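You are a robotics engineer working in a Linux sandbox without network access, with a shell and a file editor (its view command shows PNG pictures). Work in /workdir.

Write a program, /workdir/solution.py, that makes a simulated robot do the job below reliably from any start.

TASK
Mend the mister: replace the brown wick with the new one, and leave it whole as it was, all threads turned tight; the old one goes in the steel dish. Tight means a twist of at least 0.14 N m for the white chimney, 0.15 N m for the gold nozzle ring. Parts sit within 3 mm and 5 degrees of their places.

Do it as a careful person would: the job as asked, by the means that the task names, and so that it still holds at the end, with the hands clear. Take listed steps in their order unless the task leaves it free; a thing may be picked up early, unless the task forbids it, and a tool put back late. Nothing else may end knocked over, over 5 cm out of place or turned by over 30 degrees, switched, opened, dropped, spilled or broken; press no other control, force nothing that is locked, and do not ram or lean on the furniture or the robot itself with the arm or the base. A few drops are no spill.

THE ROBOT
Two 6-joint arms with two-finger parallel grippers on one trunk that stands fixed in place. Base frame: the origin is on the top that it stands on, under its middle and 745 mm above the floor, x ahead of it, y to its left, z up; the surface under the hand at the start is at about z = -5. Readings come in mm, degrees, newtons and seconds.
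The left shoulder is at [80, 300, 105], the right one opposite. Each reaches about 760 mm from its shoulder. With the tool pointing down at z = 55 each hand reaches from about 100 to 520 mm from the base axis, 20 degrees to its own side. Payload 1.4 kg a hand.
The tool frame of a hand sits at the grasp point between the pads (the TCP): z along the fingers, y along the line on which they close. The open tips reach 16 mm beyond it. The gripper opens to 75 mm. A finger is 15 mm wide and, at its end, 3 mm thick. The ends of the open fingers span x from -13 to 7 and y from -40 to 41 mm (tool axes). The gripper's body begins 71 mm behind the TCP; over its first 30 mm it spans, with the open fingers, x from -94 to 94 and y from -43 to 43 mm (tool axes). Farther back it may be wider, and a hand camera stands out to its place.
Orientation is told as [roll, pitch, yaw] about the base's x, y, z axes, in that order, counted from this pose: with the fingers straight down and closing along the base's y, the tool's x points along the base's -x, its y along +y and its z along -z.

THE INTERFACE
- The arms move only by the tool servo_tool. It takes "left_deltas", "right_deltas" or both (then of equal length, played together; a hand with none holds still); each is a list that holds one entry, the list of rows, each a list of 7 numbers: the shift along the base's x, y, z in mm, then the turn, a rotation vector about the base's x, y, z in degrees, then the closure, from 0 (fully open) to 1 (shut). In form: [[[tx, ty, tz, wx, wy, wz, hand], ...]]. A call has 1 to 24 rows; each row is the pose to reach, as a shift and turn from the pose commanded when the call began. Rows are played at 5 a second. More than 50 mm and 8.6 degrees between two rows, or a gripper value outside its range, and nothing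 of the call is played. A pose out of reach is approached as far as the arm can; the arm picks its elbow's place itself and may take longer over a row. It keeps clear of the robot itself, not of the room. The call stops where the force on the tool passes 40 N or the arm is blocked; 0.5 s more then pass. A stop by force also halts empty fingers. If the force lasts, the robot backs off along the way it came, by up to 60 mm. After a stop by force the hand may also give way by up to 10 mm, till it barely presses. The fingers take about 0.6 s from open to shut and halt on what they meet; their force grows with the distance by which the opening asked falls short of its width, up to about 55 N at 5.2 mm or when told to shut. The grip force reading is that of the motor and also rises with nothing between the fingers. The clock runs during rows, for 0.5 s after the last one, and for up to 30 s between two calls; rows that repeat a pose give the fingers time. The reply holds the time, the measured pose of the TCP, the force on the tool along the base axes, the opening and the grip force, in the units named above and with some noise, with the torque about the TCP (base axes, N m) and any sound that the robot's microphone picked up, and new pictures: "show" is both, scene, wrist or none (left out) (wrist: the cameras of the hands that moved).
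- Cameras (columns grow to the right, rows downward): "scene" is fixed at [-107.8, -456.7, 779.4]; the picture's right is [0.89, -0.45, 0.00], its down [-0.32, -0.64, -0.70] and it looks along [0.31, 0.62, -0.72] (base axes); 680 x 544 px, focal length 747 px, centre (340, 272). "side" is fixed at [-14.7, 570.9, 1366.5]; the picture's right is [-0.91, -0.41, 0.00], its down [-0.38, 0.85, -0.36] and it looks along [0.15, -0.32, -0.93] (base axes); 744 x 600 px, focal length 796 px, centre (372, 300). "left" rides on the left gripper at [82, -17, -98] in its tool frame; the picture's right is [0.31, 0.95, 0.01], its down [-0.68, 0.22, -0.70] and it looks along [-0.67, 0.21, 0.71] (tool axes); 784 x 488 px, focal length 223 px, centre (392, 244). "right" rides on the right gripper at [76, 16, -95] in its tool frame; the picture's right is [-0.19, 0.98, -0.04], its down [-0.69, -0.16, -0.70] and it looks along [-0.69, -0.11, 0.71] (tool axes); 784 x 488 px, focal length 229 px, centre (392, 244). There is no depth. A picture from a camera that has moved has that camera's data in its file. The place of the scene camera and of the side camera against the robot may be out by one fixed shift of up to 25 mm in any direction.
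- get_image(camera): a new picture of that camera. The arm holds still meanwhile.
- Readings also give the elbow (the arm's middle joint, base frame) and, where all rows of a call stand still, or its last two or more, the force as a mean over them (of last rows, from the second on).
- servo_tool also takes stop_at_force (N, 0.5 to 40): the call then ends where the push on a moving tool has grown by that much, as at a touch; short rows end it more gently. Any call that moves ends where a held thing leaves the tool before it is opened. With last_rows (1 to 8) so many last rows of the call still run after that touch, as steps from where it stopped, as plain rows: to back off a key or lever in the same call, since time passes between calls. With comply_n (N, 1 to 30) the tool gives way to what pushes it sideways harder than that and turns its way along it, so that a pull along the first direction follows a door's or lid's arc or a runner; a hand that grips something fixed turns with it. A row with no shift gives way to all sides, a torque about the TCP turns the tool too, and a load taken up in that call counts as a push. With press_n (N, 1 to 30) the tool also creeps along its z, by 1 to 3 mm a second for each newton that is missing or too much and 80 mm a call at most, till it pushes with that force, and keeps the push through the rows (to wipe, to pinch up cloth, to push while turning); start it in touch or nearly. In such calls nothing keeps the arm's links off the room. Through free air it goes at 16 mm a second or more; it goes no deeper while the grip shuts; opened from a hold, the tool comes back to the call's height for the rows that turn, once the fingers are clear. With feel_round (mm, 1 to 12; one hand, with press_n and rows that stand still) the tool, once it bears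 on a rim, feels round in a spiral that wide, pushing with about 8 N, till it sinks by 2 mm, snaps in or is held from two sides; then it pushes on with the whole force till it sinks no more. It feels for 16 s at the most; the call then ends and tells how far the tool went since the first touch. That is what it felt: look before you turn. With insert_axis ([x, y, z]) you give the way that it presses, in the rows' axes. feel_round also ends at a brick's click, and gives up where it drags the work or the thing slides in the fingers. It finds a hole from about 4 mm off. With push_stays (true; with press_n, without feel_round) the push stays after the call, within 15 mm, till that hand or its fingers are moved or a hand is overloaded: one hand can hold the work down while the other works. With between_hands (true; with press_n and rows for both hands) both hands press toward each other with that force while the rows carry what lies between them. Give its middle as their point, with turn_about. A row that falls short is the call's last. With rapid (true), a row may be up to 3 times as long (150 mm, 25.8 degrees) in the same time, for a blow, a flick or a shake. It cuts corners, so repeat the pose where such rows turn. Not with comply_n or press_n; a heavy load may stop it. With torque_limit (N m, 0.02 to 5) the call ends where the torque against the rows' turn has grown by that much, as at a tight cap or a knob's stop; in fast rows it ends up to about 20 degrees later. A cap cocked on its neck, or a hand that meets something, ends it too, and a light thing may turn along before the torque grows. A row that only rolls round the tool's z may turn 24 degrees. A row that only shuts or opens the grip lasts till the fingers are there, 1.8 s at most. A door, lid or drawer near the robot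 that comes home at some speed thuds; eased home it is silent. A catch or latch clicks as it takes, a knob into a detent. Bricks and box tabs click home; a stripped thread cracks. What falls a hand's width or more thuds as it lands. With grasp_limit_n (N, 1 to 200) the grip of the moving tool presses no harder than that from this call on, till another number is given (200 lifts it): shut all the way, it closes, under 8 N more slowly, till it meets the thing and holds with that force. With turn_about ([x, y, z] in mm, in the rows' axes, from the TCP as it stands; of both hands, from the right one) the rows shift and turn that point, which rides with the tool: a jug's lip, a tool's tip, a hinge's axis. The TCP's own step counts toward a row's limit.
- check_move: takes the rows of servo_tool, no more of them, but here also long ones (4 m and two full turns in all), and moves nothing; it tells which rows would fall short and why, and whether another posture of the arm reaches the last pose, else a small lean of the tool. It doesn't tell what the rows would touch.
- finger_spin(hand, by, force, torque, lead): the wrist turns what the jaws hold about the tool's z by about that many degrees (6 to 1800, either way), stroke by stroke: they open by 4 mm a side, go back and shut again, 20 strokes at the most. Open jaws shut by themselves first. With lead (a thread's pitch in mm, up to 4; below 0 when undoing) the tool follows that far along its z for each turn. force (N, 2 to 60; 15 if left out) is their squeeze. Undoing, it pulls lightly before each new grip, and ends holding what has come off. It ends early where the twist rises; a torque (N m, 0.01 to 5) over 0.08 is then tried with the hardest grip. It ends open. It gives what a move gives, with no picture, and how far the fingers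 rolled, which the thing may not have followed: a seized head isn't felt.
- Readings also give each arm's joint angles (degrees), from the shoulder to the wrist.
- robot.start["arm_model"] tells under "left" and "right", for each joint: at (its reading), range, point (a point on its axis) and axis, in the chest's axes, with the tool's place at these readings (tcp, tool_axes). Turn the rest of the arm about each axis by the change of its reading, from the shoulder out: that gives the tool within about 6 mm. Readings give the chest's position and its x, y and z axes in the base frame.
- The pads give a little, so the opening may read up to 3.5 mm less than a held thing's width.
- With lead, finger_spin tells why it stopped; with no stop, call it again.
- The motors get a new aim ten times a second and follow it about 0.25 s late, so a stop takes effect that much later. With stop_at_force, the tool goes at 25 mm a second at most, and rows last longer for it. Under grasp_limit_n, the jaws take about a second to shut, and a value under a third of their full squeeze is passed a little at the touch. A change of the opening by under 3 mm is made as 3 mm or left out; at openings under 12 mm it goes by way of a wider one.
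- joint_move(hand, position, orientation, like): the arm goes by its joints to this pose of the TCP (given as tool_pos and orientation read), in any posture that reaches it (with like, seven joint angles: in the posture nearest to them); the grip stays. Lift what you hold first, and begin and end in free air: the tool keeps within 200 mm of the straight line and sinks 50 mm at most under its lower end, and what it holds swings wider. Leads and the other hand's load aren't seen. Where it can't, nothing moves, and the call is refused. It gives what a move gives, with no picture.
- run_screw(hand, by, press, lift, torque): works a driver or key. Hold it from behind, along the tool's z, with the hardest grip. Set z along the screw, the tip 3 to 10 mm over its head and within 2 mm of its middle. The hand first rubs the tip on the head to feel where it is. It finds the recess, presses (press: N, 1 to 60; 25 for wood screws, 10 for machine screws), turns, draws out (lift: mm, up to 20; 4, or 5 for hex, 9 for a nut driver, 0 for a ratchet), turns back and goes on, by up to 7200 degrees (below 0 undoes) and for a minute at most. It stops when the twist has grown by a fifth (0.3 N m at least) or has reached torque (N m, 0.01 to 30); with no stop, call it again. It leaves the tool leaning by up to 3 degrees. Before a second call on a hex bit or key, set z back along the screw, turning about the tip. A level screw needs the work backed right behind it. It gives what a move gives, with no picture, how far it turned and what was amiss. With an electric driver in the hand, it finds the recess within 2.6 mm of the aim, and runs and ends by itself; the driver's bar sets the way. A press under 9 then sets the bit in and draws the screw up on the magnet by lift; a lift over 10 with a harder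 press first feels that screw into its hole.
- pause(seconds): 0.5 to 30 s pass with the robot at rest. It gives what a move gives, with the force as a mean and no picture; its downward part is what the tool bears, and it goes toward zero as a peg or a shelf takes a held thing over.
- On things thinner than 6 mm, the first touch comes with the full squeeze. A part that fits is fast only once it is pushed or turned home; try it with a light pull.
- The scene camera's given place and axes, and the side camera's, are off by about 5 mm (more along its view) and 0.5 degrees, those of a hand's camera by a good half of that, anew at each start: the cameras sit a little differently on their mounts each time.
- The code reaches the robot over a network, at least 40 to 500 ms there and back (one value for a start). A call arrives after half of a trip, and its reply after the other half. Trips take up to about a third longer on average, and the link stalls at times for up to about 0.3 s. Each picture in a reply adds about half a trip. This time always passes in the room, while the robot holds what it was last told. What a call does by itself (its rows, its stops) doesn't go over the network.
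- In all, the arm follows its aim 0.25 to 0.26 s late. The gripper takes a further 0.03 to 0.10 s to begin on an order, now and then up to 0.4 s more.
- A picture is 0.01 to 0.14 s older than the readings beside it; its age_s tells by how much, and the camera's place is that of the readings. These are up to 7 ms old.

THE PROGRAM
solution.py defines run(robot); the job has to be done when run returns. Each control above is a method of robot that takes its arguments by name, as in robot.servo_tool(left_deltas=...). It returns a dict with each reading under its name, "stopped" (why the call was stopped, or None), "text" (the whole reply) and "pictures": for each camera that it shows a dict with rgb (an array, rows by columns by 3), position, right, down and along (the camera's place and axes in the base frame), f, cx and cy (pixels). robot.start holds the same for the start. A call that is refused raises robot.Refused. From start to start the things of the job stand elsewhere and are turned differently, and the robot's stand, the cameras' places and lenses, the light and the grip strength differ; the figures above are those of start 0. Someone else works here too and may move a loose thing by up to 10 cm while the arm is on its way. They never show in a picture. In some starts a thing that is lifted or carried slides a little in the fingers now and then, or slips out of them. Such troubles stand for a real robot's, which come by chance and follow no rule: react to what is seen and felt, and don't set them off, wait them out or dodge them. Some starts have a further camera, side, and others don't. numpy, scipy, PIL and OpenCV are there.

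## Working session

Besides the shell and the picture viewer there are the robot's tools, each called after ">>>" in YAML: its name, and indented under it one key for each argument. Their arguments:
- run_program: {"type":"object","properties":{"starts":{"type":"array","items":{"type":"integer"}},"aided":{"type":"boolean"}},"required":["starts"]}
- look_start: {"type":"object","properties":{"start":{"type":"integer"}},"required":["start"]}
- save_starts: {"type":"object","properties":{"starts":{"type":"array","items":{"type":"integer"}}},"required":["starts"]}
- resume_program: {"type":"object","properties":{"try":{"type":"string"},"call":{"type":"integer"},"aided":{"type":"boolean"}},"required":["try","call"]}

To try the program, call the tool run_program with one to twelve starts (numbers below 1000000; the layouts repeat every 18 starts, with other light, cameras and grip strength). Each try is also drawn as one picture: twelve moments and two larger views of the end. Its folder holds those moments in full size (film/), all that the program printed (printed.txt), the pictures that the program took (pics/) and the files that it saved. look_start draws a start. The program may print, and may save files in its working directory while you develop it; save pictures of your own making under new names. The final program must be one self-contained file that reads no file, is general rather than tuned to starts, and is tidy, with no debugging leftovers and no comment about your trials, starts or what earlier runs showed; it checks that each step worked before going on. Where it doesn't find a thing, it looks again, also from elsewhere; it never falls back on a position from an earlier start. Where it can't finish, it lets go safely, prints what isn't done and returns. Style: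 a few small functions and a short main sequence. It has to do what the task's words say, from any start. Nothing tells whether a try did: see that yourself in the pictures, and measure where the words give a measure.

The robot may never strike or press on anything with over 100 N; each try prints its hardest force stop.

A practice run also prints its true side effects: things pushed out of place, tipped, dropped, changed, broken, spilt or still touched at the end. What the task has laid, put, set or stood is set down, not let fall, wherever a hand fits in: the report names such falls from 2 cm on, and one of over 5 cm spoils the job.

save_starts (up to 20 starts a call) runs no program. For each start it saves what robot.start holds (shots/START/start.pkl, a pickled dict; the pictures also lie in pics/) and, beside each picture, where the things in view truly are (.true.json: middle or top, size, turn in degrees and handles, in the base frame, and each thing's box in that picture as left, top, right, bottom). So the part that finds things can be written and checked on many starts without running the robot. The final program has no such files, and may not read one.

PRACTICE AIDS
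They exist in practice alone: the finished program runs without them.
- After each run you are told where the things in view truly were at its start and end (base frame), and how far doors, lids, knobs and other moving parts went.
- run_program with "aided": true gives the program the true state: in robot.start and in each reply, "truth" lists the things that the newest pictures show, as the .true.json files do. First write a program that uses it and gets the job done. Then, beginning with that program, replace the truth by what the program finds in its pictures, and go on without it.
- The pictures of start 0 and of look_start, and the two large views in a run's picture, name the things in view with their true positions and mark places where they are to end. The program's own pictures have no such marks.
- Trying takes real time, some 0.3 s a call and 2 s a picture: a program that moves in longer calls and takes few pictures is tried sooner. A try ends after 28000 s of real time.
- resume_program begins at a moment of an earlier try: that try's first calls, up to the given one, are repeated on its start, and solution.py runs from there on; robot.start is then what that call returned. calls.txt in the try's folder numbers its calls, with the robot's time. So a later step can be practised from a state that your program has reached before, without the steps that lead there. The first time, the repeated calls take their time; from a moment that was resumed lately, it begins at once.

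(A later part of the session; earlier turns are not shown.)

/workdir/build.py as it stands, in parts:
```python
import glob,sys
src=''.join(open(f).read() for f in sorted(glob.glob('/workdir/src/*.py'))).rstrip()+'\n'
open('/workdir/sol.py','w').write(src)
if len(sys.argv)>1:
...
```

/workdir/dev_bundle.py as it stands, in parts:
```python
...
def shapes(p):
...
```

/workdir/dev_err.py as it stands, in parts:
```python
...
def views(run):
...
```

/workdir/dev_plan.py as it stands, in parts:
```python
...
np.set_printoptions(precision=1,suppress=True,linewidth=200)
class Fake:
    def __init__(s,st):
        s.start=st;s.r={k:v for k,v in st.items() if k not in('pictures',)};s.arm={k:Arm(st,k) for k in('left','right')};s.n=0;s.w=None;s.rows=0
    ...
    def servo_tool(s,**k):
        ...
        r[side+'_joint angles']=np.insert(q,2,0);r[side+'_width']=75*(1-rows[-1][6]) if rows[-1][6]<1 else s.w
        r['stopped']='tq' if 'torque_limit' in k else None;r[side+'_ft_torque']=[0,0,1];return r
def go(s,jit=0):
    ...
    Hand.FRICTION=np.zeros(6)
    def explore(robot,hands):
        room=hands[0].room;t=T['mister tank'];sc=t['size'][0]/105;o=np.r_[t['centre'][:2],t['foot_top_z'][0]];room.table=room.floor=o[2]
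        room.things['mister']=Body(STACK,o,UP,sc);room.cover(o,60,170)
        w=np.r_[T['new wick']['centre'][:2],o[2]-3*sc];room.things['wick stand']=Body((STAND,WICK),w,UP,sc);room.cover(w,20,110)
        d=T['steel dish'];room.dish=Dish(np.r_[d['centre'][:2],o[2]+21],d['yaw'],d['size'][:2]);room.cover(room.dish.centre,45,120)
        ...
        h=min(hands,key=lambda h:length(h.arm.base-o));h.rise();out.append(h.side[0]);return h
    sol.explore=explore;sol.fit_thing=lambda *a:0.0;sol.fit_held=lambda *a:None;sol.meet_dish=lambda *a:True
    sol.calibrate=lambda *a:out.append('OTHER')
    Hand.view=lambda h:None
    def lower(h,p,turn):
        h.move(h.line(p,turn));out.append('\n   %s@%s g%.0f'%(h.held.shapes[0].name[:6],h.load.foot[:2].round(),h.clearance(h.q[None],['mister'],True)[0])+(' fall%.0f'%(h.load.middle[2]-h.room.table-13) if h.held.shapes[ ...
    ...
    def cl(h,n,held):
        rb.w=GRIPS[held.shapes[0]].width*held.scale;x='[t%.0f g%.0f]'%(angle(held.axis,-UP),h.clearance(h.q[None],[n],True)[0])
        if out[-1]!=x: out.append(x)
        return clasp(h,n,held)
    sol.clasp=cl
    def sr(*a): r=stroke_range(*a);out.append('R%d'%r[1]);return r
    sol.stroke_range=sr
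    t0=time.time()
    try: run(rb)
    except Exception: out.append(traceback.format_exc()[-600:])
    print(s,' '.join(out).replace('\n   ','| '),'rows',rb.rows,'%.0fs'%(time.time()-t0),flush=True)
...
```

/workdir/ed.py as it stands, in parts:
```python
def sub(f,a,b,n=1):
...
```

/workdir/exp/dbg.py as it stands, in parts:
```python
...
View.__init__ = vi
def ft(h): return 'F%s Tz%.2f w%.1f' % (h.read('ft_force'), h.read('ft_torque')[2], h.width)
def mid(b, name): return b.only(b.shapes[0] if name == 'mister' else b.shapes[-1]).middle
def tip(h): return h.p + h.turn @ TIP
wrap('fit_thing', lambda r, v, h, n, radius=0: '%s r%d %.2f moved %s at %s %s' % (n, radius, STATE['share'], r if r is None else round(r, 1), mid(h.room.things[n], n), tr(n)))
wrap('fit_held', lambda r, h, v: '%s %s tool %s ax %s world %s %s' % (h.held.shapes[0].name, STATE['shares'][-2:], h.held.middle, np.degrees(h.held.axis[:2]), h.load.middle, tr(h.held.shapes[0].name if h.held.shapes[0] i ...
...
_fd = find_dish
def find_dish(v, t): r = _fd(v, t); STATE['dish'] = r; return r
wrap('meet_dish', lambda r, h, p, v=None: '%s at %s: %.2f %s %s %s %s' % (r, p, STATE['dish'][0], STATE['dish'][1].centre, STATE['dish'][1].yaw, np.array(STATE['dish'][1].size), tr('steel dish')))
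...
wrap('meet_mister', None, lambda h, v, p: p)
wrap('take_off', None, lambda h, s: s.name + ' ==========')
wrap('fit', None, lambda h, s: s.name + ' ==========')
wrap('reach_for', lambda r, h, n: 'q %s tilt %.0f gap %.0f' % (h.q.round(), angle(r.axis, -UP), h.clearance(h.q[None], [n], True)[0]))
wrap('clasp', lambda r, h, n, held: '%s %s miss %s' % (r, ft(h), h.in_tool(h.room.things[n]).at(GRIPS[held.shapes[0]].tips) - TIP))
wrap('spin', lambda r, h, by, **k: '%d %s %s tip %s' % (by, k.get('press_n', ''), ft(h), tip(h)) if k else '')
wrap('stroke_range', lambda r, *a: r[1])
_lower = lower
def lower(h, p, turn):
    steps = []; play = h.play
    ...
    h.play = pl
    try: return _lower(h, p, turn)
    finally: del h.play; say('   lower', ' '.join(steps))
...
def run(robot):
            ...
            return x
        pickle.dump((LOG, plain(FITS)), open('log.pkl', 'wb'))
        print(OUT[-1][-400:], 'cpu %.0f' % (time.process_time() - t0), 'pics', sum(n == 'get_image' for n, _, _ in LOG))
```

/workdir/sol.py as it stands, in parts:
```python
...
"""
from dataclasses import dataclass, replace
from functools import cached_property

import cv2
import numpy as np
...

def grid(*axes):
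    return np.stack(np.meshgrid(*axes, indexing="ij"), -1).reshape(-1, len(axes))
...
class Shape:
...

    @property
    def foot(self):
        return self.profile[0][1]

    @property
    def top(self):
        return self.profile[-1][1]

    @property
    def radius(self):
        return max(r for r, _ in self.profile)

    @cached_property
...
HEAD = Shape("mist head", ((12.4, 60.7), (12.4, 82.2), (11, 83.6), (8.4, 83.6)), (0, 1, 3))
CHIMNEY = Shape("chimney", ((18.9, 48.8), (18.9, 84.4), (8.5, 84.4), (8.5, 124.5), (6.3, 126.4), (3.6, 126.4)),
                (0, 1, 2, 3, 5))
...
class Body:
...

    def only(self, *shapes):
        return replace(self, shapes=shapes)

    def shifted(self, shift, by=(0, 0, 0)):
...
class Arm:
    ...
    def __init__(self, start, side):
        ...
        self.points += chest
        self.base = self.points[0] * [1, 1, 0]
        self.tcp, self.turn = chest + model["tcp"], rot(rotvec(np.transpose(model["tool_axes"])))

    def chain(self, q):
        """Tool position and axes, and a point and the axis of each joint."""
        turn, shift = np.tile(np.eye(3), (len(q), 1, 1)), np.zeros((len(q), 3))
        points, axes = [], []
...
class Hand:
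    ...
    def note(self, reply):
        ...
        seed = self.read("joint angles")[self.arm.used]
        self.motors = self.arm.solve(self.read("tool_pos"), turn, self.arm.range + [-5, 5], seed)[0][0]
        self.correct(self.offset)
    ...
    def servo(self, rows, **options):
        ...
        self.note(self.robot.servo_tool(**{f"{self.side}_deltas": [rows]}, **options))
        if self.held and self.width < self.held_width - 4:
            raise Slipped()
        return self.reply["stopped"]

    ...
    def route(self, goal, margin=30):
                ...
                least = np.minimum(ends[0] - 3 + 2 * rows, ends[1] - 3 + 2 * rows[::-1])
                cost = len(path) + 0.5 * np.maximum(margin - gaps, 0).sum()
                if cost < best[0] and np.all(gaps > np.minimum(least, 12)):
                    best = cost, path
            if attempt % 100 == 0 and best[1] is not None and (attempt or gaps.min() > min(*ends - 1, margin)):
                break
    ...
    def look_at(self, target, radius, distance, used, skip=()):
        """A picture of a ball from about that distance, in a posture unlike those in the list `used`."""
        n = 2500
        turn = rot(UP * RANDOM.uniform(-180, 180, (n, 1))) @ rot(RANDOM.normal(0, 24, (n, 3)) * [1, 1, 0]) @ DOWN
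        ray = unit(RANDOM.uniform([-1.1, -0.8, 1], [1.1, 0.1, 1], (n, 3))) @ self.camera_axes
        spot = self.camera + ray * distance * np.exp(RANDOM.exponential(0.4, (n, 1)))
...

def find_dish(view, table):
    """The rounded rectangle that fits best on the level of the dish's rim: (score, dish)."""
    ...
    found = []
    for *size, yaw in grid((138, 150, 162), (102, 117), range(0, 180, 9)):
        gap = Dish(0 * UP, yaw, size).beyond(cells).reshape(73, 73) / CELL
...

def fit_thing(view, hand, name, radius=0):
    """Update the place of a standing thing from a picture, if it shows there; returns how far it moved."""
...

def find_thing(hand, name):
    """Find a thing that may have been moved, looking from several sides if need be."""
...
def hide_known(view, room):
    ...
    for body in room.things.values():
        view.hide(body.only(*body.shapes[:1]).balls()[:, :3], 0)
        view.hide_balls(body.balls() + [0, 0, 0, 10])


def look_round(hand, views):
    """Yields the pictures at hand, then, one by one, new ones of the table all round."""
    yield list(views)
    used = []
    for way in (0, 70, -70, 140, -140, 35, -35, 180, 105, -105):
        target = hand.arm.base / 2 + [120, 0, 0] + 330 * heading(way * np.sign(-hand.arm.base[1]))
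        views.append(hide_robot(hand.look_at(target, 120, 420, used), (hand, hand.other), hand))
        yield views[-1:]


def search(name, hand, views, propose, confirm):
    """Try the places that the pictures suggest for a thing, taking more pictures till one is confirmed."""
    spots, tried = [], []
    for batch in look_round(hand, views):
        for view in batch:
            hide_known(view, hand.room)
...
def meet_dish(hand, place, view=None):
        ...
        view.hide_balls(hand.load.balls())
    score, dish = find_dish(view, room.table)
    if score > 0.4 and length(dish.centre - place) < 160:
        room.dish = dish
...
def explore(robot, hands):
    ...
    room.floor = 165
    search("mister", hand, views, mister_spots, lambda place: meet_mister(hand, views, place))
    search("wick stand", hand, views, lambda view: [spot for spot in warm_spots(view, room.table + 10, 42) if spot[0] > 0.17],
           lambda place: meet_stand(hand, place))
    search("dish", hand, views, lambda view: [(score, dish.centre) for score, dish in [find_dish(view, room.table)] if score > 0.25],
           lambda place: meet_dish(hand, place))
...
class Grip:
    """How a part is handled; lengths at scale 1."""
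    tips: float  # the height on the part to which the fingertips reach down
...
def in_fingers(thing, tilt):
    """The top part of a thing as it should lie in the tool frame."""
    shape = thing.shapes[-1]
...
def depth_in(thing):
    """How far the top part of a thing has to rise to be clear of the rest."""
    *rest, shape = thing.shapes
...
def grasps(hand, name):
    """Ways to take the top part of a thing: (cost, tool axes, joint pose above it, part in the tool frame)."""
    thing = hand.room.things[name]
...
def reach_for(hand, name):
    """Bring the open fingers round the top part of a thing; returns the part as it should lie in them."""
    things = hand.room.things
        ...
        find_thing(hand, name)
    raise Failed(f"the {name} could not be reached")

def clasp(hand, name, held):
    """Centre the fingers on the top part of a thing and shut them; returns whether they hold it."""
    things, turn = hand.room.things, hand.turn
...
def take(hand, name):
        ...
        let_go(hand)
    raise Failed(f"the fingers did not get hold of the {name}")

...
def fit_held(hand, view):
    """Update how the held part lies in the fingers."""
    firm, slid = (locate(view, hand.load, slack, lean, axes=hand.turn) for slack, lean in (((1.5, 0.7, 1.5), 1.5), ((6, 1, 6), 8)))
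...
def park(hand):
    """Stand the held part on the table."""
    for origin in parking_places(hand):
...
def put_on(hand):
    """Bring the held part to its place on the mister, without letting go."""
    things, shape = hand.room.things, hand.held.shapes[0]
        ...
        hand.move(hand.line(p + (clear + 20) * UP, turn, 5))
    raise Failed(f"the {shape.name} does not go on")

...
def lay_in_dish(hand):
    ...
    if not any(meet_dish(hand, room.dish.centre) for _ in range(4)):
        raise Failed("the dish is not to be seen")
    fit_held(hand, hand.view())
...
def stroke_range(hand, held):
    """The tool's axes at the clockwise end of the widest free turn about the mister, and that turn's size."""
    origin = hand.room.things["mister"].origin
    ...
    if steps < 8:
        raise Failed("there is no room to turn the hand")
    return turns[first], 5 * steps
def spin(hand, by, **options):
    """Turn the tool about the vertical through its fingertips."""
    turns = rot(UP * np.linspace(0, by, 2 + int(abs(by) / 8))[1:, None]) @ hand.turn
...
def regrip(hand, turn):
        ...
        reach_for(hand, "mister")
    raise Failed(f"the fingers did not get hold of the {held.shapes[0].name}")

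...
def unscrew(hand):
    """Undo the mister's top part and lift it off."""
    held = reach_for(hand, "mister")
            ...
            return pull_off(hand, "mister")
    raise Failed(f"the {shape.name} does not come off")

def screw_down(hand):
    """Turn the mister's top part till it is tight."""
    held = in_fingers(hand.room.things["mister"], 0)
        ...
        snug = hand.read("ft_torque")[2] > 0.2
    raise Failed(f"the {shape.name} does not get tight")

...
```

```bash
cd /workdir && python3 - <<'EOF'
from ed import *
sub('b','(18.9, 84.4), (8.5, 84.4), (8.5, 124.5)','(18.9, 84.4), (8.5, 90.3), (8.5, 124.5)')
sub('b','''    def only(self, *shapes):
        return replace(self, shapes=shapes)
''','''    @property
    def part(self):
        """The topmost shape alone."""
        return replace(self, shapes=self.shapes[-1:])

    @property
    def rest(self):
        return replace(self, shapes=self.shapes[:-1])

    def plus(self, shape):
        return replace(self, shapes=self.shapes + (shape,))
''')
sub('d','''        self.base = self.points[0] * [1, 1, 0]
        self.tcp, self.turn = chest + model["tcp"], rot(rotvec(np.transpose(model["tool_axes"])))
''','''        self.base = self.points[0] * [1, 1, 0]
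        self.tcp, self.turn = chest + model["tcp"], rot(rotvec(np.transpose(model["tool_axes"])))
        self.shift = np.zeros(3)  # brings this arm's frame into line with the other's
''')
sub('d','np.tile(np.eye(3), (len(q), 1, 1)), np.zeros((len(q), 3))','np.tile(np.eye(3), (len(q), 1, 1)), np.tile(self.shift, (len(q), 1))')
sub('e','self.arm.solve(self.read("tool_pos"), turn,','self.arm.solve(self.read("tool_pos") + self.arm.shift, turn,')
sub('e','''        if self.held and self.width < self.held_width - 4:
            raise Slipped()
        return self.reply["stopped"]''','''        stopped = self.reply["stopped"]
        if self.held and (self.width < self.held_width - 4 or "left the tool" in str(stopped)):
            raise Slipped()
        return stopped''')
sub('e','''                cost = len(path) + 0.5 * np.maximum(margin - gaps, 0).sum()
''','''                cost = len(path) + 0.5 * np.maximum(margin - gaps, 0).sum()
                if self.held:
                    cost += 20 * length((self.arm.chain(path)[1] @ self.held.axis)[:, :2]).max()
''')
sub('e','''        n = 2500
        turn = rot(UP * RANDOM.uniform(-180, 180, (n, 1))) @ rot(RANDOM.normal(0, 24, (n, 3)) * [1, 1, 0]) @ DOWN
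''','''        n = 2500
        turn = random_turns(n, 8) @ swing(DOWN @ self.held.axis, UP) @ DOWN if self.held else random_turns(n, 24) @ DOWN
''')
sub('a','''def grid(''','''def random_turns(n, lean):
    """Rotations with any heading that lean by about that much."""
    return rot(UP * RANDOM.uniform(-180, 180, (n, 1))) @ rot(RANDOM.normal(0, lean, (n, 3)) * [1, 1, 0])


def grid(''')
# ---- finding
sub('f','def find_dish(view, table):','def find_dish(view, table, sizes=grid((138, 150, 162), (102, 117))):')
sub('f','for *size, yaw in grid((138, 150, 162), (102, 117), range(0, 180, 9)):','for size, yaw in product(sizes, range(0, 180, 9)):')
sub('a','from functools import cached_property\n','from functools import cached_property\nfrom itertools import product\n')
between('f','def fit_thing(','def find_thing(','''def in_front(view, hand, name):
    """The bodies that may hide a thing."""
    things = hand.room.things
    return [body for key, body in things.items() if key != name and STAND not in body.shapes
            and rod_distance(body.middle, view.eye, things[name].middle) < 130] + ([hand.load] if hand.held else [])


def fit_thing(view, hand, name, radius=0, unsure_top=False):
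    """Update the place of a thing from a picture, if it shows there; returns how far it moved."""
    thing = hand.room.things[name]
    guess, others = thing, in_front(view, hand, name)
    if unsure_top:
        guess, others = thing.rest, others + [thing.part.shifted(2 * UP)]
    standing = abs(thing.axis[2]) > 0.5
    share, body = locate(view, guess, (5, 5, 2), 1.0 if standing else 4.0, others, radius=radius)
    if share > FOUND:
        height = thing.shapes[-1].foot
        hand.room.things[name] = thing.placed(height, body.at(height), thing.axis if standing else unit(body.axis * [1, 1, 0]))
        return length(body.at(height) - thing.at(height))


''')
sub('f','''        view.hide(body.only(*body.shapes[:1]).balls()[:, :3], 0)
        view.hide_balls(body.balls() + [0, 0, 0, 10])
''','''        balls = body.balls() + [0, 0, 0, 8]
        view.hide(balls[:, :3], 0)
        view.hide_balls(balls[:0 if STAND in body.shapes else None])
''')
sub('f','''def look_round(hand, views):
    """Yields the pictures at hand, then, one by one, new ones of the table all round."""
    yield list(views)
    used = []
    for way in (0, 70, -70, 140, -140, 35, -35, 180, 105, -105):
        target = hand.arm.base / 2 + [120, 0, 0] + 330 * heading(way * np.sign(-hand.arm.base[1]))
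        views.append(hide_robot(hand.look_at(target, 120, 420, used), (hand, hand.other), hand))
        yield views[-1:]


def search(name, hand, views, propose, confirm):
    """Try the places that the pictures suggest for a thing, taking more pictures till one is confirmed."""
    spots, tried = [], []
    for batch in look_round(hand, views):
''','''def look_round(hand, views, targets=None):
    """Yields the pictures at hand, then, one by one, new ones of the targets or of the table all round."""
    yield list(views)
    used, ways = [], np.sign(-hand.arm.base[1]) * np.array([0, 70, -70, 140, -140, 35, -35, 180, 105, -105])
    for target in hand.arm.base / 2 + [120, 0, 0] + 330 * heading(ways) if targets is None else targets:
        views.append(hide_robot(hand.look_at(target, 120, 360, used), (hand, hand.other), hand))
        yield views[-1:]


def search(name, hand, batches, propose, confirm):
    """Try the places that the pictures suggest for a thing, taking more pictures till one is confirmed."""
    spots, tried = [], []
    for batch in batches:
''')
sub('f','search("mister", hand, views,','search("mister", hand, look_round(hand, views),')
sub('f','search("wick stand", hand, views, lambda','search("wick stand", hand, look_round(hand, views),\n           lambda')
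sub('f','search("dish", hand, views, lambda','search("dish", hand, look_round(hand, views),\n           lambda')
sub('f','''    score, dish = find_dish(view, room.table)
    if score > 0.4 and''','''    score, dish = find_dish(view, room.table, [room.dish.size]) if room.dish else find_dish(view, room.table)
    if score > (0.4 if room.dish else 0.5) and''')
sub('f','''def find_dish(''','''def odd_spots(view, z):
    """Places on level z whose colour stands out from the table's, the clearest first."""
    top = view.overhead(z)
    plain = cv2.medianBlur(np.uint8(np.clip(90 * (top.tone - 3), 0, 255)), 51) / 90 + 3
    odd = top.tone - plain
    odd = np.abs(odd.mean(2)) + np.maximum(odd.mean(2), 0) + 2 * np.abs(odd[..., 0] - odd[..., 2])
    score = cv2.GaussianBlur(np.minimum(odd, 0.8) * (top.hidden == 0), (0, 0), 3)
    v, u = np.nonzero((score == cv2.dilate(score, np.ones((21, 21)))) & (score > 0.08))
    return list(zip(score[v, u], top.ground(np.c_[u, v], z)))


def find_dish(''')
sub('f','''def explore(robot''','''def resting_poses(shape, place, scale):
    """The ways in which a loose part can rest on the table at a place."""
    body, middle = Body((shape,), place, UP, scale), (shape.foot + shape.top) / 2
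    poses = [] if shape is WICK else [body.placed(shape.foot, place)]
    if shape is HEAD:
        poses.append(body.placed(shape.top, place, -UP))
    if shape is not COVER:
        poses += [body.placed(middle, place + shape.radius * scale * UP, way)
                  for way in heading(np.arange(0, 180 if shape in (WICK, RING) else 360, 15))]
    return poses


def meet_part(hand, shape, place):
    """A loose part is confirmed by its outline in two close looks."""
    things, used = hand.room.things, []
    for radius, slack in ((45, 5), (0, 3)):
        view = hand.look_at(place + 10 * UP, 45, 150, used)
        others = [body for body in things.values() if STAND not in body.shapes and length(body.middle - place) < 200]
        fits = []
        for pose in resting_poses(shape, place, things["mister"].scale):
            points = sweep(view, pose, radius, others)[:1] if radius else [pose]
            fits += [locate(view, start, (slack, slack, 3), 2 if pose.axis[2] else 5, others) for start in points]
        share, body = max(fits + [(0, None)], key=lambda fit: fit[0])
        if share < 0.68:
            return False
        place = np.r_[body.middle[:2], place[2]]
    axis = UP * np.sign(body.axis[2]) if abs(body.axis[2]) > 0.5 else unit(body.axis * [1, 1, 0])
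    if shape in (WICK, RING) and axis @ (body.middle - hand.arm.base) > 0 and not axis[2]:
        axis = -axis
    things[shape.name] = body.placed((shape.foot + shape.top) / 2, body.middle, axis)
    return True


def explore(robot''')
EOF
cat > src/g_job.py <<'EOF'
# ---------------------------------------------------------------- taking and setting down

TIP = np.array([0.0, 0.0, 15.0])  # between the fingertips, in the tool frame


@dataclass(frozen=True)
class Grip:
    """How a part is handled; lengths at scale 1."""
    tips: float  # the height on the standing part to which the fingertips reach down
    lying: float  # the height at which it is taken when it does not stand
    width: float
    squeeze: float
    tilts: tuple  # leans of the tool against the standing part, the best first
    press: float = 0  # on a thread: the push that keeps the tank from turning along
    proud: float = 0  # on a thread: how far above its seat the part rests before it is turned


GRIPS = {WICK: Grip(65.5, 70, 9.2, 15, (30, 20, 10, 0, 40)),
         HEAD: Grip(65.5, 74, 24.8, 25, (0, 15, 30, 45)),
         CHIMNEY: Grip(64, 74, 37.8, 200, (0, 12, 24), 16, 5),
         COVER: Grip(106.5, 110, 32.6, 200, (25, 32)),
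         RING: Grip(121.3, 124.5, 28.8, 200, (0, 15, 30), 12, 2.7)}


def in_fingers(thing, tilt):
    """The top part of a thing as it should lie in the tool frame."""
    shape = thing.shapes[-1]
    height, depth = (GRIPS[shape].tips, 0) if thing.axis[2] > 0.5 else (GRIPS[shape].lying, 0.27 * shape.radius)
    return thing.part.placed(height, TIP - depth * UP, rot([0, tilt, 0]) @ -UP)


def align(held, turn, goal):
    """The tool pose nearest to `turn` that brings a body in the tool frame to the pose of another."""
    turn = swing(turn @ held.axis, goal.axis) @ turn
    return goal.origin - turn @ held.origin, turn


def stances(hand, held, goal, rise, skip):
    """Ways to do so: (cost, tool axes, joint pose `rise` higher), the best first."""
    way = bearing(goal.axis)
    turns = (rot(heading(way + 90) * angle(UP, goal.axis)) @ rot(UP * (way + np.arange(0, 360, 10))[:, None])
             @ swing(DOWN @ held.axis, UP) @ DOWN)
    (q, miss), (above, short) = (hand.arm.solve(goal.origin - turns @ held.origin + up * UP, turns, hand.limits) for up in (0, rise))
    gaps = np.minimum(hand.clearance(q, skip, low=True), hand.clearance(above, skip, low=True))
    cost = (np.maximum(45 - gaps, 0) / 10 + np.maximum(20 - gaps, 0) / 5 + short / 3 + (q[:, 5] / 70) ** 2
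            + length(above - hand.q) / 200)
    good = (miss < 0.5) & (short < 9) & (gaps > 0) & (np.abs(turns[:, 2, 1]) < 0.1 + np.abs(held.axis[1]))
    return [(cost[i], turns[i], above[i]) for i in np.argsort(cost) if good[i]]


def depth_in(thing):
    """How far the top part of a thing has to rise to be clear of the rest."""
    *rest, shape = thing.shapes
    return thing.scale * (max([s.top for s in rest] + [shape.foot]) - shape.foot)


def grasps(hand, name, for_mister):
    """Ways to take the top part of a thing: (cost, tool axes, joint pose above it, part in the tool frame)."""
    thing, mister = hand.room.things[name], hand.room.things["mister"]
    shape, ways = thing.shapes[-1], []
    rise = max(depth_in(thing), thing.scale * (shape.top - GRIPS[shape].tips) * thing.axis[2], 25) + 14
    tilts = [(145, -145, 155, -155), (55, -55, 62, -62, 68, -68, 80, -80, 100, -100), GRIPS[shape].tilts][round(thing.axis[2]) + 1]
    for rank, tilt in enumerate(tilts):
        held = in_fingers(thing, tilt)
        onward = stances(hand, held, mister, depth_in(mister.plus(shape)) + 16, ["mister"]) if for_mister else [(0,)]
        if onward:
            ways += [(cost + onward[0][0] + rank, turn, q, held) for cost, turn, q in stances(hand, held, thing, rise, [name])]
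    return sorted(ways, key=lambda way: way[0])


def open_for(hand, thing):
    hand.open(GRIPS[thing.shapes[-1]].width * thing.scale + 26)


def reach_for(hand, name, for_mister=False):
    """Bring the open fingers round the top part of a thing; returns the part as it should lie in them."""
    things = hand.room.things
    open_for(hand, things[name])
    for _ in range(4):
        ways = grasps(hand, name, for_mister) or grasps(hand, name, False)
        _, turn, _, held = ways[hand.travel([way[2] for way in ways])]
        moved = fit_thing(hand.view(), hand, name)
        if moved is not None and moved < 15:
            p, turn = align(held, turn, things[name])
            hand.glide(np.r_[p[:2], hand.p[2]], turn, 2)
            hand.glide(p + (4 if things[name].axis[2] > 0.5 else 9) * UP, turn, 2)
            return held
        find_thing(hand, name)
    raise Failed(f"the {name} could not be reached")


def clasp(hand, name, held):
    """Centre the fingers on the top part of a thing and shut them; returns whether they hold it."""
    things, turn, grip = hand.room.things, hand.turn, GRIPS[held.shapes[0]]
    on_side = abs(things[name].axis[2]) < 0.5
    for _ in range(3):
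        if fit_thing(hand.view(), hand, name, unsure_top=name == "mister" and grip.press) is None:
            return False
        p, turn = align(held, turn, things[name])
        miss = length((p - hand.p)[:2])
        hand.glide(p + 3 * on_side * UP, turn)
        if miss < 4:
            break
    if on_side:
        lower(hand, p, turn, 1)
    hand.shut(grip.squeeze)
    return -4 < hand.width - grip.width * held.scale < 2.5


def pull_off(hand, name):
    """Lift the clasped top part clear of the rest of a thing. Returns False if a thread still holds it."""
    things, p, turn = hand.room.things, hand.p, hand.turn
    thing = things.pop(name)
    part = hand.in_tool(thing.part)
    part = part.placed(GRIPS[part.shapes[0]].lying, part.at(GRIPS[part.shapes[0]].lying) * [1, 0, 1], unit(part.axis * [1, 0, 1]))
    hand.held, hand.held_width = part, hand.width
    if thing.rest.shapes:
        things[name] = thing.rest
    if name == "mister" and GRIPS[part.shapes[0]].press:
        hand.glide(p + 10 * UP, turn, 2)
        rest = locate(hand.view(), thing.rest.shifted(4 * UP), (2, 2, 8), 1.5, [hand.load])[1]
        if rest.origin[2] - thing.origin[2] > 5:
            lower(hand, p, turn, 1)
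            things[name] = thing
            return False
        hand.held = hand.held.shifted(GRIPS[part.shapes[0]].proud * part.scale * part.axis)
    hand.move(hand.line(p + (depth_in(thing) + 22) * UP, turn, 5))
    return True


def take(hand, name, for_mister=False):
    for _ in range(3):
        if clasp(hand, name, reach_for(hand, name, for_mister)):
            return pull_off(hand, name)
        let_go(hand)
    raise Failed(f"the fingers did not get hold of the {name}")


def let_go(hand, over=None):
    """Open the fingers and lift them off a body."""
    hand.open(min(hand.width + 24, 75))
    hand.move(hand.line(hand.p + (max(over.top[2] - hand.p[2], 0) + 35 if over else 45) * UP, hand.turn, 10))


def fit_held(hand, view):
    """Update how the held part lies in the fingers."""
    firm, slid = (locate(view, hand.load, slack, lean, axes=hand.turn) for slack, lean in (((1.5, 0.7, 1.5), 1.5), ((6, 1, 6), 8)))
    share, body = slid if slid[0] > firm[0] + 0.08 else firm
    if share > 0.4:
        hand.held = hand.in_tool(body)


def lower(hand, p, turn, beyond=8):
    """Go down to a pose and a little beyond, till the hand bears on something. Returns the way left to the pose."""
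    start, free, lag = hand.p[2], hand.read("ft_force")[2], 0.0
    for _ in range(60):
        z = hand.p[2]
        step = np.clip(min(z - p[2] - 5, start - z - 8), 2, 10)
        hand.play(hand.line(np.r_[p[:2], z - step], turn, 2.6), stop_at_force=12)
        lag, left = max(0.8 * lag + min(step - z + hand.p[2], 2.5), 0), hand.p[2] - p[2]
        if hand.read("ft_force")[2] - free > (5.5 if left < 3 else 12) or lag > 5 or left < -beyond:
            break
    for _ in range(2):
        push = hand.read("ft_force")[2] - free
        if push > 4:
            hand.play([hand.nudged(push / 4.5 * UP)])
    return left


def free_spots(hand, radius):
    """Places on the table with room for a part, the best first."""
    room = hand.room
    spots = hand.arm.base + grid(*[np.arange(-420, 421, 15)] * 2, [room.table])
    gaps = np.minimum(np.min([room.distance(spots + z * UP) for z in (10, 80)], 0), room.dish.beyond(spots)) - radius
    cost = (np.maximum(75 - gaps, 0) + 0.12 * length(spots - room.things["mister"].origin)
            + 0.2 * np.abs(length(spots - hand.arm.base) - 270) + 2 * np.maximum(radius - room.top.depth(spots), 0))
    order = np.argsort(cost)
    return spots[order[(gaps[order] > 20) & (room.top.depth(spots[order]) > radius - 15)]]


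def park(hand):
    """Stand the held part on the table."""
    shape = hand.held.shapes[0]
    goals = [hand.held.placed(shape.foot, spot, UP) for spot in free_spots(hand, shape.radius * hand.held.scale)[:120:4]]
    ways = sorted([(cost + 0.25 * rank, turn, q, goal) for rank, goal in enumerate(goals)
                   for cost, turn, q in stances(hand, hand.held, goal, 30, [])[:2]], key=lambda way: way[0])
    _, turn, _, goal = ways[hand.travel([way[2] for way in ways])]
    fit_held(hand, hand.view())
    p, turn = align(hand.held, turn, goal)
    hand.glide(p + 8 * UP, turn, 3)
    lower(hand, p, turn, 14)
    hand.room.things[shape.name] = part = hand.load.placed(shape.foot, hand.load.foot, UP)
    let_go(hand, part)


def put_on(hand):
    """Bring the held part to its place on the mister, without letting go."""
    things, shape = hand.room.things, hand.held.shapes[0]
    clear, proud = depth_in(things["mister"].plus(shape)), GRIPS[shape].proud * hand.held.scale
    for attempt in range(5):
        if attempt or shape is COVER:
            find_thing(hand, "mister")
        ways = stances(hand, hand.held, things["mister"], clear + 16, ["mister"])
        turn = ways[hand.travel([way[2] for way in ways])][1]
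        for gap in (9, 4):
            view = hand.view()
            fit_held(hand, view)
            if shape is not COVER and fit_thing(view, hand, "mister") is None:
                break
            p, turn = align(hand.held, turn, things["mister"])
            hand.glide(p + (clear + gap) * UP, turn, spot=hand.held.foot)
        else:
            if lower(hand, p + proud * UP, turn) < 3.5:
                things["mister"], hand.held = things["mister"].plus(shape), None
                return
            hand.move(hand.line(p + (clear + 20) * UP, turn, 5))
    raise Failed(f"the {shape.name} does not go on")


def ways_to_lay(hand, places, level, inside):
    """Tool poses that hold the load about on its side, just above a level, the best first.

    `inside` tells for the load's two ends how well they lie within bounds.
    """
    held, n = hand.held, len(places)
    turns, spare = random_turns(n, 38) @ DOWN, np.maximum(RANDOM.normal(0, 12, n), 0)
    halves, steep = turns @ (held.top - held.middle), np.abs(turns @ held.axis)[:, 2]
    fall = np.abs(halves[:, 2]) + spare
    middles = np.c_[places[:, :2], level + held.shapes[0].radius * held.scale * np.sqrt(1 - steep ** 2) + fall]
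    p, within = middles - turns @ held.middle, inside(middles + halves, middles - halves)
    p, turns, fall, steep, within = (x[(within > 14) & (fall < 40)] for x in (p, turns, fall, steep, within))
    (q, miss), (above, short) = (hand.arm.solve(p + up * UP, turns, hand.limits) for up in (0, 45))
    gaps = np.minimum(hand.clearance(q, low=True), hand.clearance(above))
    fingers = (hand.balls(q)[:, LINK_BALLS:LINK_BALLS + 8] @ [0, 0, 1, -1]).min(1) - level
    cost = (np.maximum(fall, 11) + 40 * np.maximum(steep - 0.35, 0) + 0.8 * np.maximum(18 - gaps, 0)
            + 0.3 * np.maximum(30 - within, 0) + short + np.maximum(6 - fingers, 0))
    return [(p[i], turns[i], above[i]) for i in np.argsort(cost) if miss[i] < 0.5 and gaps[i] > 3 and fingers[i] > 0]


def lay(hand, p, turn):
    hand.glide(p + 10 * UP, turn, 3)
    lower(hand, p, turn, 4)
    hand.open(hand.width + 10)
    hand.move(hand.line(hand.p + 60 * UP, hand.turn, 8))


def lay_in_dish(hand):
    room = hand.room
    if not any(meet_dish(hand, room.dish.centre) for _ in range(4)):
        raise Failed("the dish is not to be seen")
    fit_held(hand, hand.view())
    dish = room.dish
    ways = ways_to_lay(hand, dish.centre + RANDOM.normal(0, 18, (6000, 3)), room.table + DISH_FLOOR,
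                       lambda top, foot: -np.maximum(dish.beyond(top), dish.beyond(foot)))
    p, turn, _ = ways[hand.travel([way[2] for way in ways])]
    meet_dish(hand, dish.centre, hand.view())
    lay(hand, p + (room.dish.centre - dish.centre) * [1, 1, 0], turn)


def lay_handy(hand):
    """Lay the held part on its side, its top towards the arm, so that it can be stood up from there."""
    place = free_spots(hand, 50)[0]
    ways = ways_to_lay(hand, np.tile(place, (8000, 1)), hand.room.table,
                       lambda top, foot: 60 * unit(top - foot) @ unit((hand.arm.base - place) * [1, 1, 0]))
    p, turn, _ = ways[hand.travel([way[2] for way in ways])]
    shape = hand.held.shapes[0]
    lay(hand, p, turn)
    find_loose(hand, shape, place)


# ---------------------------------------------------------------- threads

def stroke_range(hand):
    """The tool's axes at the clockwise end of the widest free turn about the mister, and that turn's size."""
    mister = hand.room.things["mister"]
    turns = rot(UP * (bearing(mister.origin - hand.arm.base) + np.arange(-110, 111, 5))[:, None]) @ DOWN
    q, miss = hand.arm.solve(mister.origin - turns @ in_fingers(mister, 0).origin, turns, hand.limits)
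    free = (miss < 0.5) & (np.abs(q[:, 5]) < 108) & (hand.clearance(q, ["mister"]) > 18)
    runs = [(min(np.argmin(np.r_[free[i:], False]) - 1, 35), i) for i in range(len(free))]
    steps, first = max(runs, key=lambda run: (run[0], -abs(run[1] + run[0] / 2 - 22)))
    if steps < 8:
        raise Failed("there is no room to turn the hand")
    return turns[first], 5 * steps


def spin(hand, by, step=7.5, **options):
    """Turn the tool about the vertical through its fingertips."""
    turns = rot(UP * np.linspace(0, by, 2 + int(abs(by) / step))[1:, None]) @ hand.turn
    return hand.play(hand.arm.solve(hand.p + hand.turn @ TIP - turns @ TIP, turns, hand.limits, hand.q)[0], **options)


def regrip(hand, clockwise):
    """Clasp the mister's top part anew, at the start of a stroke, and bear down. Returns the stroke's size."""
    things = hand.room.things
    held = in_fingers(things["mister"], 0)
    for _ in range(3):
        open_for(hand, things["mister"])
        turn, size = stroke_range(hand)
        p, turn = align(held, rot(UP * size * clockwise) @ turn, things["mister"])
        if length(hand.p - p) > 15 or angle(hand.turn[:, 2], -UP) > 6:
            let_go(hand, things["mister"])
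            reach_for(hand, "mister")
            continue
        hand.move(hand.line(p + 2 * UP, hand.turn))
        now, then = ((bearing(-axes[:, 0]) - bearing(p - hand.arm.base) + 180) % 360 for axes in (hand.turn, turn))
        spin(hand, then - now)
        hand.glide(p, turn, 2)
        if clasp(hand, "mister", held):
            hand.servo(np.zeros((3, 6)), press_n=GRIPS[held.shapes[0]].press)
            return size
        let_go(hand, things["mister"])
        reach_for(hand, "mister")
    raise Failed(f"the fingers did not get hold of the {held.shapes[0].name}")


def unscrew(hand):
    """Undo the mister's top part and lift it off."""
    shape, turned = reach_for(hand, "mister").shapes[0], 0
    while turned < 2200:
        size = regrip(hand, False)
        spin(hand, size, press_n=GRIPS[shape].press)
        turned += size
        if turned > 950 and pull_off(hand, "mister"):
            return
    raise Failed(f"the {shape.name} does not come off")


def tighten(hand, size, press):
    """Turn on in small steps while the twist rises; returns whether it is tight, and the twist as read."""
    twists = [0.0]
    while size > 0 and (len(twists) < 10 or twists[-1] > 0.15):
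        step = 2.5 if twists[-1] > 0.18 or len(twists) == 1 else 5
        spin(hand, -step, press_n=press)
        twists.append(hand.read("ft_torque")[2])
        if twists[-1] > 0.45 or min(twists[-2:]) > 0.31:
            return True, twists[-1]
        size -= step
    return False, twists[-1]


def screw_down(hand):
    """Turn the mister's top part till it is tight."""
    shape = hand.room.things["mister"].shapes[-1]
    press, snug, turned = GRIPS[shape].press, False, 0
    while turned < 2200:
        size = regrip(hand, True)
        if snug:
            tight, twist = tighten(hand, size, press + 4)
            if tight:
                return
            snug, turned = twist > 0.15, turned + 50
        else:
            snug = spin(hand, -size, 7.5 if turned < 300 else 4, press_n=press, torque_limit=0.14)
            turned += size
    raise Failed(f"the {shape.name} does not get tight")


# ---------------------------------------------------------------- checks and mishaps

def sits(view, hand, thing, slack):
    """Whether the top part of a thing shows within some millimetres of its place."""
    rest = thing.rest if STAND in thing.shapes else locate(view, thing.rest, (3, 3, 2), 1, [thing.part])[1]
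    seat = rest.plus(thing.shapes[-1]).part
    share, part = locate(view, seat, (2, 2, slack), 2.5, [rest] * (STAND not in thing.shapes))
    return share > FOUND and length(part.middle - seat.middle) < slack and angle(part.axis, UP) < 5


def find_loose(hand, shape, place):
    """Search the table round a place for a part."""
    room = hand.room
    room.floor, place = room.table + 75, np.r_[place[:2], room.table]
    targets = place + np.vstack([0 * UP, 0 * UP, 170 * heading(np.arange(0, 720, 144))])

    def propose(view):
        return [(score * np.exp(-length(spot - place) / 300), spot) for score, spot in odd_spots(view, room.table + 8)
                if room.air.depth(spot) > 0]

    try:
        search(shape.name, hand, look_round(hand, [], targets), propose, lambda spot: meet_part(hand, shape, spot - 8 * UP))
    finally:
        room.floor = room.table


def find_dropped(hand):
    """Find a part that slipped: back in its seat, or on the table."""
    things, lost, shape = hand.room.things, hand.load, hand.held.shapes[0]
    let_go(hand)
    for name in ("mister", "wick stand"):
        if length((things[name].origin - lost.middle)[:2]) < 70 and (name == "mister" or shape is WICK):
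            seated = things[name].plus(shape)
            if sits(hand.look_at(seated.top, 50, 170, [], [name]), hand, seated, 4 + GRIPS[shape].proud):
                things[name] = seated
                return
    find_loose(hand, shape, lost.middle)


def wick_in_dish(hand):
    room, used = hand.room, []
    for _ in range(3):
        view = hand.look_at(room.dish.centre, 70, 200, used)
        if any(room.dish.beyond(spot) < -5 for _, spot in warm_spots(view, room.table + 10, 9)):
            return True
    return False


def hand_for(hand, *places):
    """The hand to work at some places: this one, unless the other reaches them much better."""
    def strain(h):
        return max(length((place - h.arm.base)[:2]) + 5 * max(85 - rod_distance(0 * UP, h.arm.base, place * [1, 1, 0]), 0)
                   for place in places)

    if strain(hand) < max(strain(hand.other) + 60, 520):
        return hand
    hand.rise()
    return call_in(hand.other)


def call_in(hand):
    """Raise the second hand and bring its frame into line with the first's."""
    things = hand.room.things
    if hand.home is None:
        hand.rise()
        known = things["mister"]
        if not calibrate(hand, (25, 25, 6, 0.004)):
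            raise Failed(f"the {hand.side} hand does not see the mister")
        if length(known.origin - things["mister"].origin) < 35:
            hand.arm.shift, things["mister"] = known.origin - things["mister"].origin, known
            hand.correct(hand.offset)
    return hand


@contextmanager
def working(hand, *places):
    """Lends the hand that suits the places, and finds again what slips out of it."""
    worker = hand_for(hand, *places)
    try:
        yield worker
    except Slipped:
        find_dropped(worker)
    if worker is not hand:
        worker.rise()


# ---------------------------------------------------------------- the job

def take_off(hand, shape):
    """Take the mister's top part off and stand it on the table."""
    for _ in range(3):
        with working(hand, hand.room.things["mister"].origin) as worker:
            if GRIPS[shape].press:
                unscrew(worker)
            else:
                take(worker, "mister")
            park(worker)
        if shape.name in hand.room.things:
            return
    raise Failed(f"the {shape.name} keeps slipping")


def discard_wick(hand):
    room = hand.room
    for _ in range(4):
        name = WICK.name if WICK.name in room.things else "mister"
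        with working(hand, room.things[name].middle, room.dish.centre) as worker:
            take(worker, name)
            lay_in_dish(worker)
            if not wick_in_dish(worker):
                find_loose(worker, WICK, room.dish.centre)
        if WICK.name in room.things and room.dish.beyond(room.things[WICK.name].middle) < 0:
            del room.things[WICK.name]
        if WICK.name not in room.things and WICK not in room.things["mister"].shapes:
            return
    raise Failed("the old wick did not get into the dish")


def put_back(hand, shape):
    """Put a part on the mister, screw it down if it has a thread, and see that it sits."""
    things = hand.room.things
    for _ in range(6):
        if shape not in things["mister"].shapes:
            name = shape.name if shape.name in things else "wick stand"
            with working(hand, things[name].middle, things["mister"].origin) as worker:
                take(worker, name, True)
                if not stances(worker, worker.held, things["mister"], 16, ["mister"]):
                    lay_handy(worker)
                    continue
                put_on(worker)
                if not GRIPS[shape].press or worker is not hand:
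                    let_go(worker, things["mister"])
        if shape in things["mister"].shapes:
            if GRIPS[shape].press:
                screw_down(hand)
                let_go(hand, things["mister"])
            used = []
            if any(sits(hand.look_at(things["mister"].part.middle, 60, 170, used, ["mister"]), hand, things["mister"], 3) for _ in range(3)):
                return
            take_off(hand, shape)
    raise Failed(f"the {shape.name} does not sit")


def give_up(hands):
    """Set down what is held and lift the hands clear, as far as that is possible."""
    for hand in hands:
        if hand.home is not None:
            with suppress(Failed, Slipped, hand.robot.Refused):
                if hand.held:
                    (lay_handy if WICK in hand.held.shapes else park)(hand)
            with suppress(Failed, hand.robot.Refused):
                let_go(hand)
                hand.rise()


def run(robot):
    room = Room()
    left, right = hands = [Hand(robot, side, room) for side in ("left", "right")]
    left.other, right.other = right, left
    try:
        hand = explore(robot, hands)
        for shape in (RING, COVER, CHIMNEY, HEAD):
            take_off(hand, shape)
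        discard_wick(hand)
        for shape in (WICK, HEAD, CHIMNEY, COVER, RING):
            put_back(hand, shape)
        hand.rise()
    except (Failed, robot.Refused) as trouble:
        print(f"The mister is not mended: {trouble}.")
        give_up(hands)
EOF
python3 - <<'EOF'
from ed import *
sub('a','from dataclasses','from contextlib import contextmanager, suppress\nfrom dataclasses')
D='/workdir/exp/dbg.py'
sub(D,"b.only(b.shapes[0] if name == 'mister' else b.shapes[-1]).middle","replace(b, shapes=b.shapes[:1] if name == 'mister' else b.shapes[-1:]).middle")
sub(D,"lambda r, v, h, n, radius=0: '%s r%d","lambda r, v, h, n, radius=0, **k: '%s r%d")
sub(D,"def find_dish(v, t): r = _fd(v, t);","def find_dish(*a): r = _fd(*a);")
sub(D,"lambda r, h, n: 'q %s tilt","lambda r, h, n, *a: 'q %s tilt")
sub(D,"wrap('spin', lambda r, h, by, **k:","wrap('spin', lambda r, h, by, *a, **k:")
sub(D,"wrap('stroke_range', lambda r, *a: r[1])\n","")
sub(D,"def lower(h, p, turn):","def lower(h, p, turn, *b):")
sub(D,"_lower(h, p, turn)","_lower(h, p, turn, *b)")
sub(D,"""wrap('take_off', None, lambda h, s: s.name + ' ==========')
wrap('fit', None, lambda h, s: s.name + ' ==========')
""","""def freeze(x):
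    if isinstance(x, Shape): return ('@S', x.name)
    if isinstance(x, (Body, Dish, Area, Room, Arm, Hand)): return ('@O', type(x).__name__, {k: freeze(v) for k, v in vars(x).items() if k not in ('robot', 'other', 'reply') and not (k == 'room')})
    if isinstance(x, (list, tuple)): return type(x)(freeze(y) for y in x)
    if isinstance(x, dict): return {a: freeze(b) for a, b in x.items()}
    return x
def thaw(x):
    if isinstance(x, tuple) and x and isinstance(x[0], str) and x[0] == '@S': return {s.name: s for s in STACK + (STAND,)}[x[1]]
    if isinstance(x, tuple) and x and isinstance(x[0], str) and x[0] == '@O':
        o = object.__new__(globals()[x[1]]); o.__dict__.update(thaw(x[2])); return o
    if isinstance(x, (list, tuple)): return type(x)(thaw(y) for y in x)
    if isinstance(x, dict): return {a: thaw(b) for a, b in x.items()}
    return x
SNAPS = {}
def snap(step):
    def f(h, s=None):
        SNAPS[len(LOG) - 1] = (step, s and s.name, freeze([h.room, h, h.other]), LOG[-1][2] if 'clock' in LOG[-1][2] and 'left_width' in LOG[-1][2] else h.reply)
        return (s.name if s else '') + ' =========='
    return f
for n in ('take_off', 'discard_wick', 'put_back'): wrap(n, None, snap(n))
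wrap('sits', lambda r, v, h, t, sl: '%s %s %s off %s lean %.1f' % (t.shapes[-1].name, r, STATE['shares'][-2:], FITS[-1][7][1].middle - FITS[-1][4].middle, angle(FITS[-1][7][1].axis, UP)))
wrap('pull_off', lambda r, h, n: '%s %s' % (r, '%.2f dz %.1f' % (STATE['share'], FITS[-1][7][1].origin[2] - FITS[-1][4].origin[2] + 4) if n == 'mister' and GRIPS[h.held.shapes[0]].press else ''))
wrap('find_dropped', None, lambda h: 'SLIP %s at %s' % (h.held.shapes[0].name, h.load.middle))
wrap('meet_part', lambda r, h, s, p: '%s at %s best %.2f %s | %s' % (r, p, max(STATE['shares'][-12:]), (h.room.things[s.name].middle, h.room.things[s.name].axis) if r else '', tr(s.name) if s is not WICK else tr('brown wick') + tr('new wick')))
wrap('call_in', None, lambda h: h.side)
wrap('lay_handy', None, lambda h: '')
wrap('wick_in_dish', lambda r, h: '%s %s %s' % (r, [(round(float(a), 2), round(float(h.room.dish.beyond(b)))) for a, b in STATE['warm'] if h.room.dish.beyond(b) < 10], tr('brown wick')))
_ws = warm_spots
def warm_spots(*a): STATE['warm'] = _ws(*a); return STATE['warm']
wrap('give_up', None, lambda h: 'FAILED ' + traceback.format_exc()[-700:])
""")
sub(D,"        pickle.dump((LOG, plain(FITS)), open('log.pkl', 'wb'))","        pickle.dump((LOG, plain(FITS)), open('log.pkl', 'wb')); pickle.dump({k: v[:3] for k, v in SNAPS.items()}, open('snaps.pkl', 'wb'))")
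sub(D,"print(OUT[-1][-400:],","print([l.split('SLIP')[1][:12] for l in OUT if 'SLIP' in l], OUT[-1][-200:],")
sub('/workdir/dev_plan.py',"def lower(h,p,turn):","def lower(h,p,turn,*a):")
sub('/workdir/dev_plan.py',"sol.fit_thing=lambda *a:0.0;","sol.fit_thing=lambda *a,**k:0.0;sol.sits=lambda *a:True;sol.wick_in_dish=lambda h:True;sol.locate=lambda v,g,*a,**k:(1,g);")
sub('/workdir/dev_plan.py',"sol.calibrate=lambda *a:out.append('OTHER')","sol.calibrate=lambda *a:out.append('OTHER') or True")
sub('/workdir/dev_plan.py',"    def sr(*a): r=stroke_range(*a);out.append('R%d'%r[1]);return r\n","    def sr(*a):\n        r=stroke_range(*a)\n        if r[1]<175 and 'R%d'%r[1] not in out: out.append('R%d'%r[1])\n        return r\n")
sub('/workdir/dev_plan.py',"        if out[-1]!=x: out.append(x)","        if n!='mister' or not GRIPS[held.shapes[0]].press: out.append(x)")
sub('/workdir/dev_plan.py',"class Fake:","class Fake:\n    Refused=KeyError")
EOF
python3 build.py exp/dbg.py; export OMP_NUM_THREADS=1; (python3 dev_plan.py 0 2 4 6 8 10 12 14 16 > o1.txt 2>&1 &  python3 dev_plan.py 1 3 5 7 9 11 13 15 17 > o2.txt 2>&1; wait); cat o1.txt o2.txt | sed 's/\. / /g;s/\.\]/]/g;s/@\[[^]]*\]//g' | cut -c1-330
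```

```text
0 l | nozzle g37 [t25 g76] | cover g50 | chimne g45 [t0 g68] | mist h g39 [t30 g67] | wick g16 fall10 [t30 g41] | wick g66 fall31 [t0 g43] | mist h g74 [t0 g46] | chimne g87 [t25 g46] | cover g55 [t0 g42] | nozzle g86 rows 1533 9s
The mister is not mended: the fingers did not get hold of the nozzle ring.
2 l rows 87 0s
The mister is not mended: the fingers did not get hold of the nozzle ring.
4 r rows 102 0s
6 l | nozzle g37 [t25 g72] | cover g46 | chimne g39 [t0 g65] | mist h g26 [t30 g53] | wick g11 fall11 OTHER [t30 g45] | wick g48 fall35 [t0 g24] | mist h g73 [t12 g45] | chimne g71 [t25 g50] | cover g45 [t0 g42] | nozzle g77 rows 1617 9s
8 l | nozzle g37 [t25 g57] | cover g45 | chimne g21 [t0 g48] | mist h g19 [t30 g54] | wick g4 fall6 OTHER [t30 g16] | wick g56 fall34 [t0 g11] | mist h g53 [t0 g11] | chimne g50 [t25 g43] | cover g28 [t0 g44] | nozzle g57 rows 1698 11s
The mister is not mended: the fingers did not get hold of the nozzle ring.
10 l rows 113 0s
12 l | nozzle g37 [t25 g51] | cover g48 | chimne g30 [t0 g54] | mist h g40 [t30 g54] | wick g9 fall7 [t30 g41] | wick g54 fall33 [t0 g34] | mist h g65 [t0 g31] | chimne g72 [t25 g49] | cover g48 [t0 g44] | nozzle g63 rows 1573 9s
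14 r | nozzle g37 [t25 g48] | cover g50 | chimne g46 [t0 g79] | mist h g34 [t30 g46] | wick g14 fall9 [t30 g48] | wick g46 fall33 [t0 g39] | mist h g68 [t0 g45] | chimne g79 [t25 g62] | cover g45 [t0 g41] | nozzle g76 rows 1605 9s
16 l | nozzle g37 [t25 g21] | cover g49 | chimne g34 [t0 g48] | mist h g25 [t30 g48] | wick g11 fall11 OTHER [t30 g46] | wick g64 fall36 [t0 g19] | mist h g48 [t0 g39] | chimne g49 [t25 g48] | cover g20 [t0 g44] | nozzle g58 rows 1612 8s
The mister is not mended: the fingers did not get hold of the nozzle ring.
1 l rows 86 0s
The mister is not mended: the fingers did not get hold of the nozzle ring.
3 l rows 90 0s
The mister is not mended: the fingers did not get hold of the nozzle ring.
5 l rows 84 0s
The mister is not mended: the fingers did not get hold of the nozzle ring.
7 l rows 84 0s
9 l | nozzle g37 [t25 g17] | cover g35 | chimne g43 [t0 g56] | mist h g27 [t30 g40] | wick g8 fall9 [t30 g49] | wick g40 fall37 [t0 g27] | mist h g48 [t0 g38] | chimne g48 [t25 g46] | cover g17 [t0 g38] | nozzle g48 rows 1583 9s
11 l | nozzle g37 [t32 g1] | cover g51 R80 | chimne g36 [t0 g46] | mist h g29 [t0 g46] | wick g12 fall12 [t0 g34] | wick g45 fall34 [t0 g23] | mist h g45 [t0 g36] | chimne g46 [t32 g58] | cover g1 [t0 g38] | nozzle g58 rows 1584 9s
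13 l | nozzle g37 [t25 g51] | cover g48 | chimne g46 [t0 g58] | mist h g22 [t30 g49] | wick g18 fall12 [t30 g55] | wick g51 fall33 [t0 g23] | mist h g61 [t0 g49] | chimne g57 [t25 g47] | cover g27 [t0 g38] | nozzle g64 rows 1556 8s
15 l | nozzle g37 [t25 g46] | cover g52 | chimne g46 [t0 g57] | mist h g24 [t30 g59] | wick g17 fall10 [t20 g59] | wick g47 fall33 [t15 g20] | mist h g53 [t0 g55] | chimne g57 [t25 g55] | cover g46 [t0 g44] | nozzle g56 rows 1554 9s
The mister is not mended: the fingers did not get hold of the nozzle ring.
17 r rows 100 0s
```

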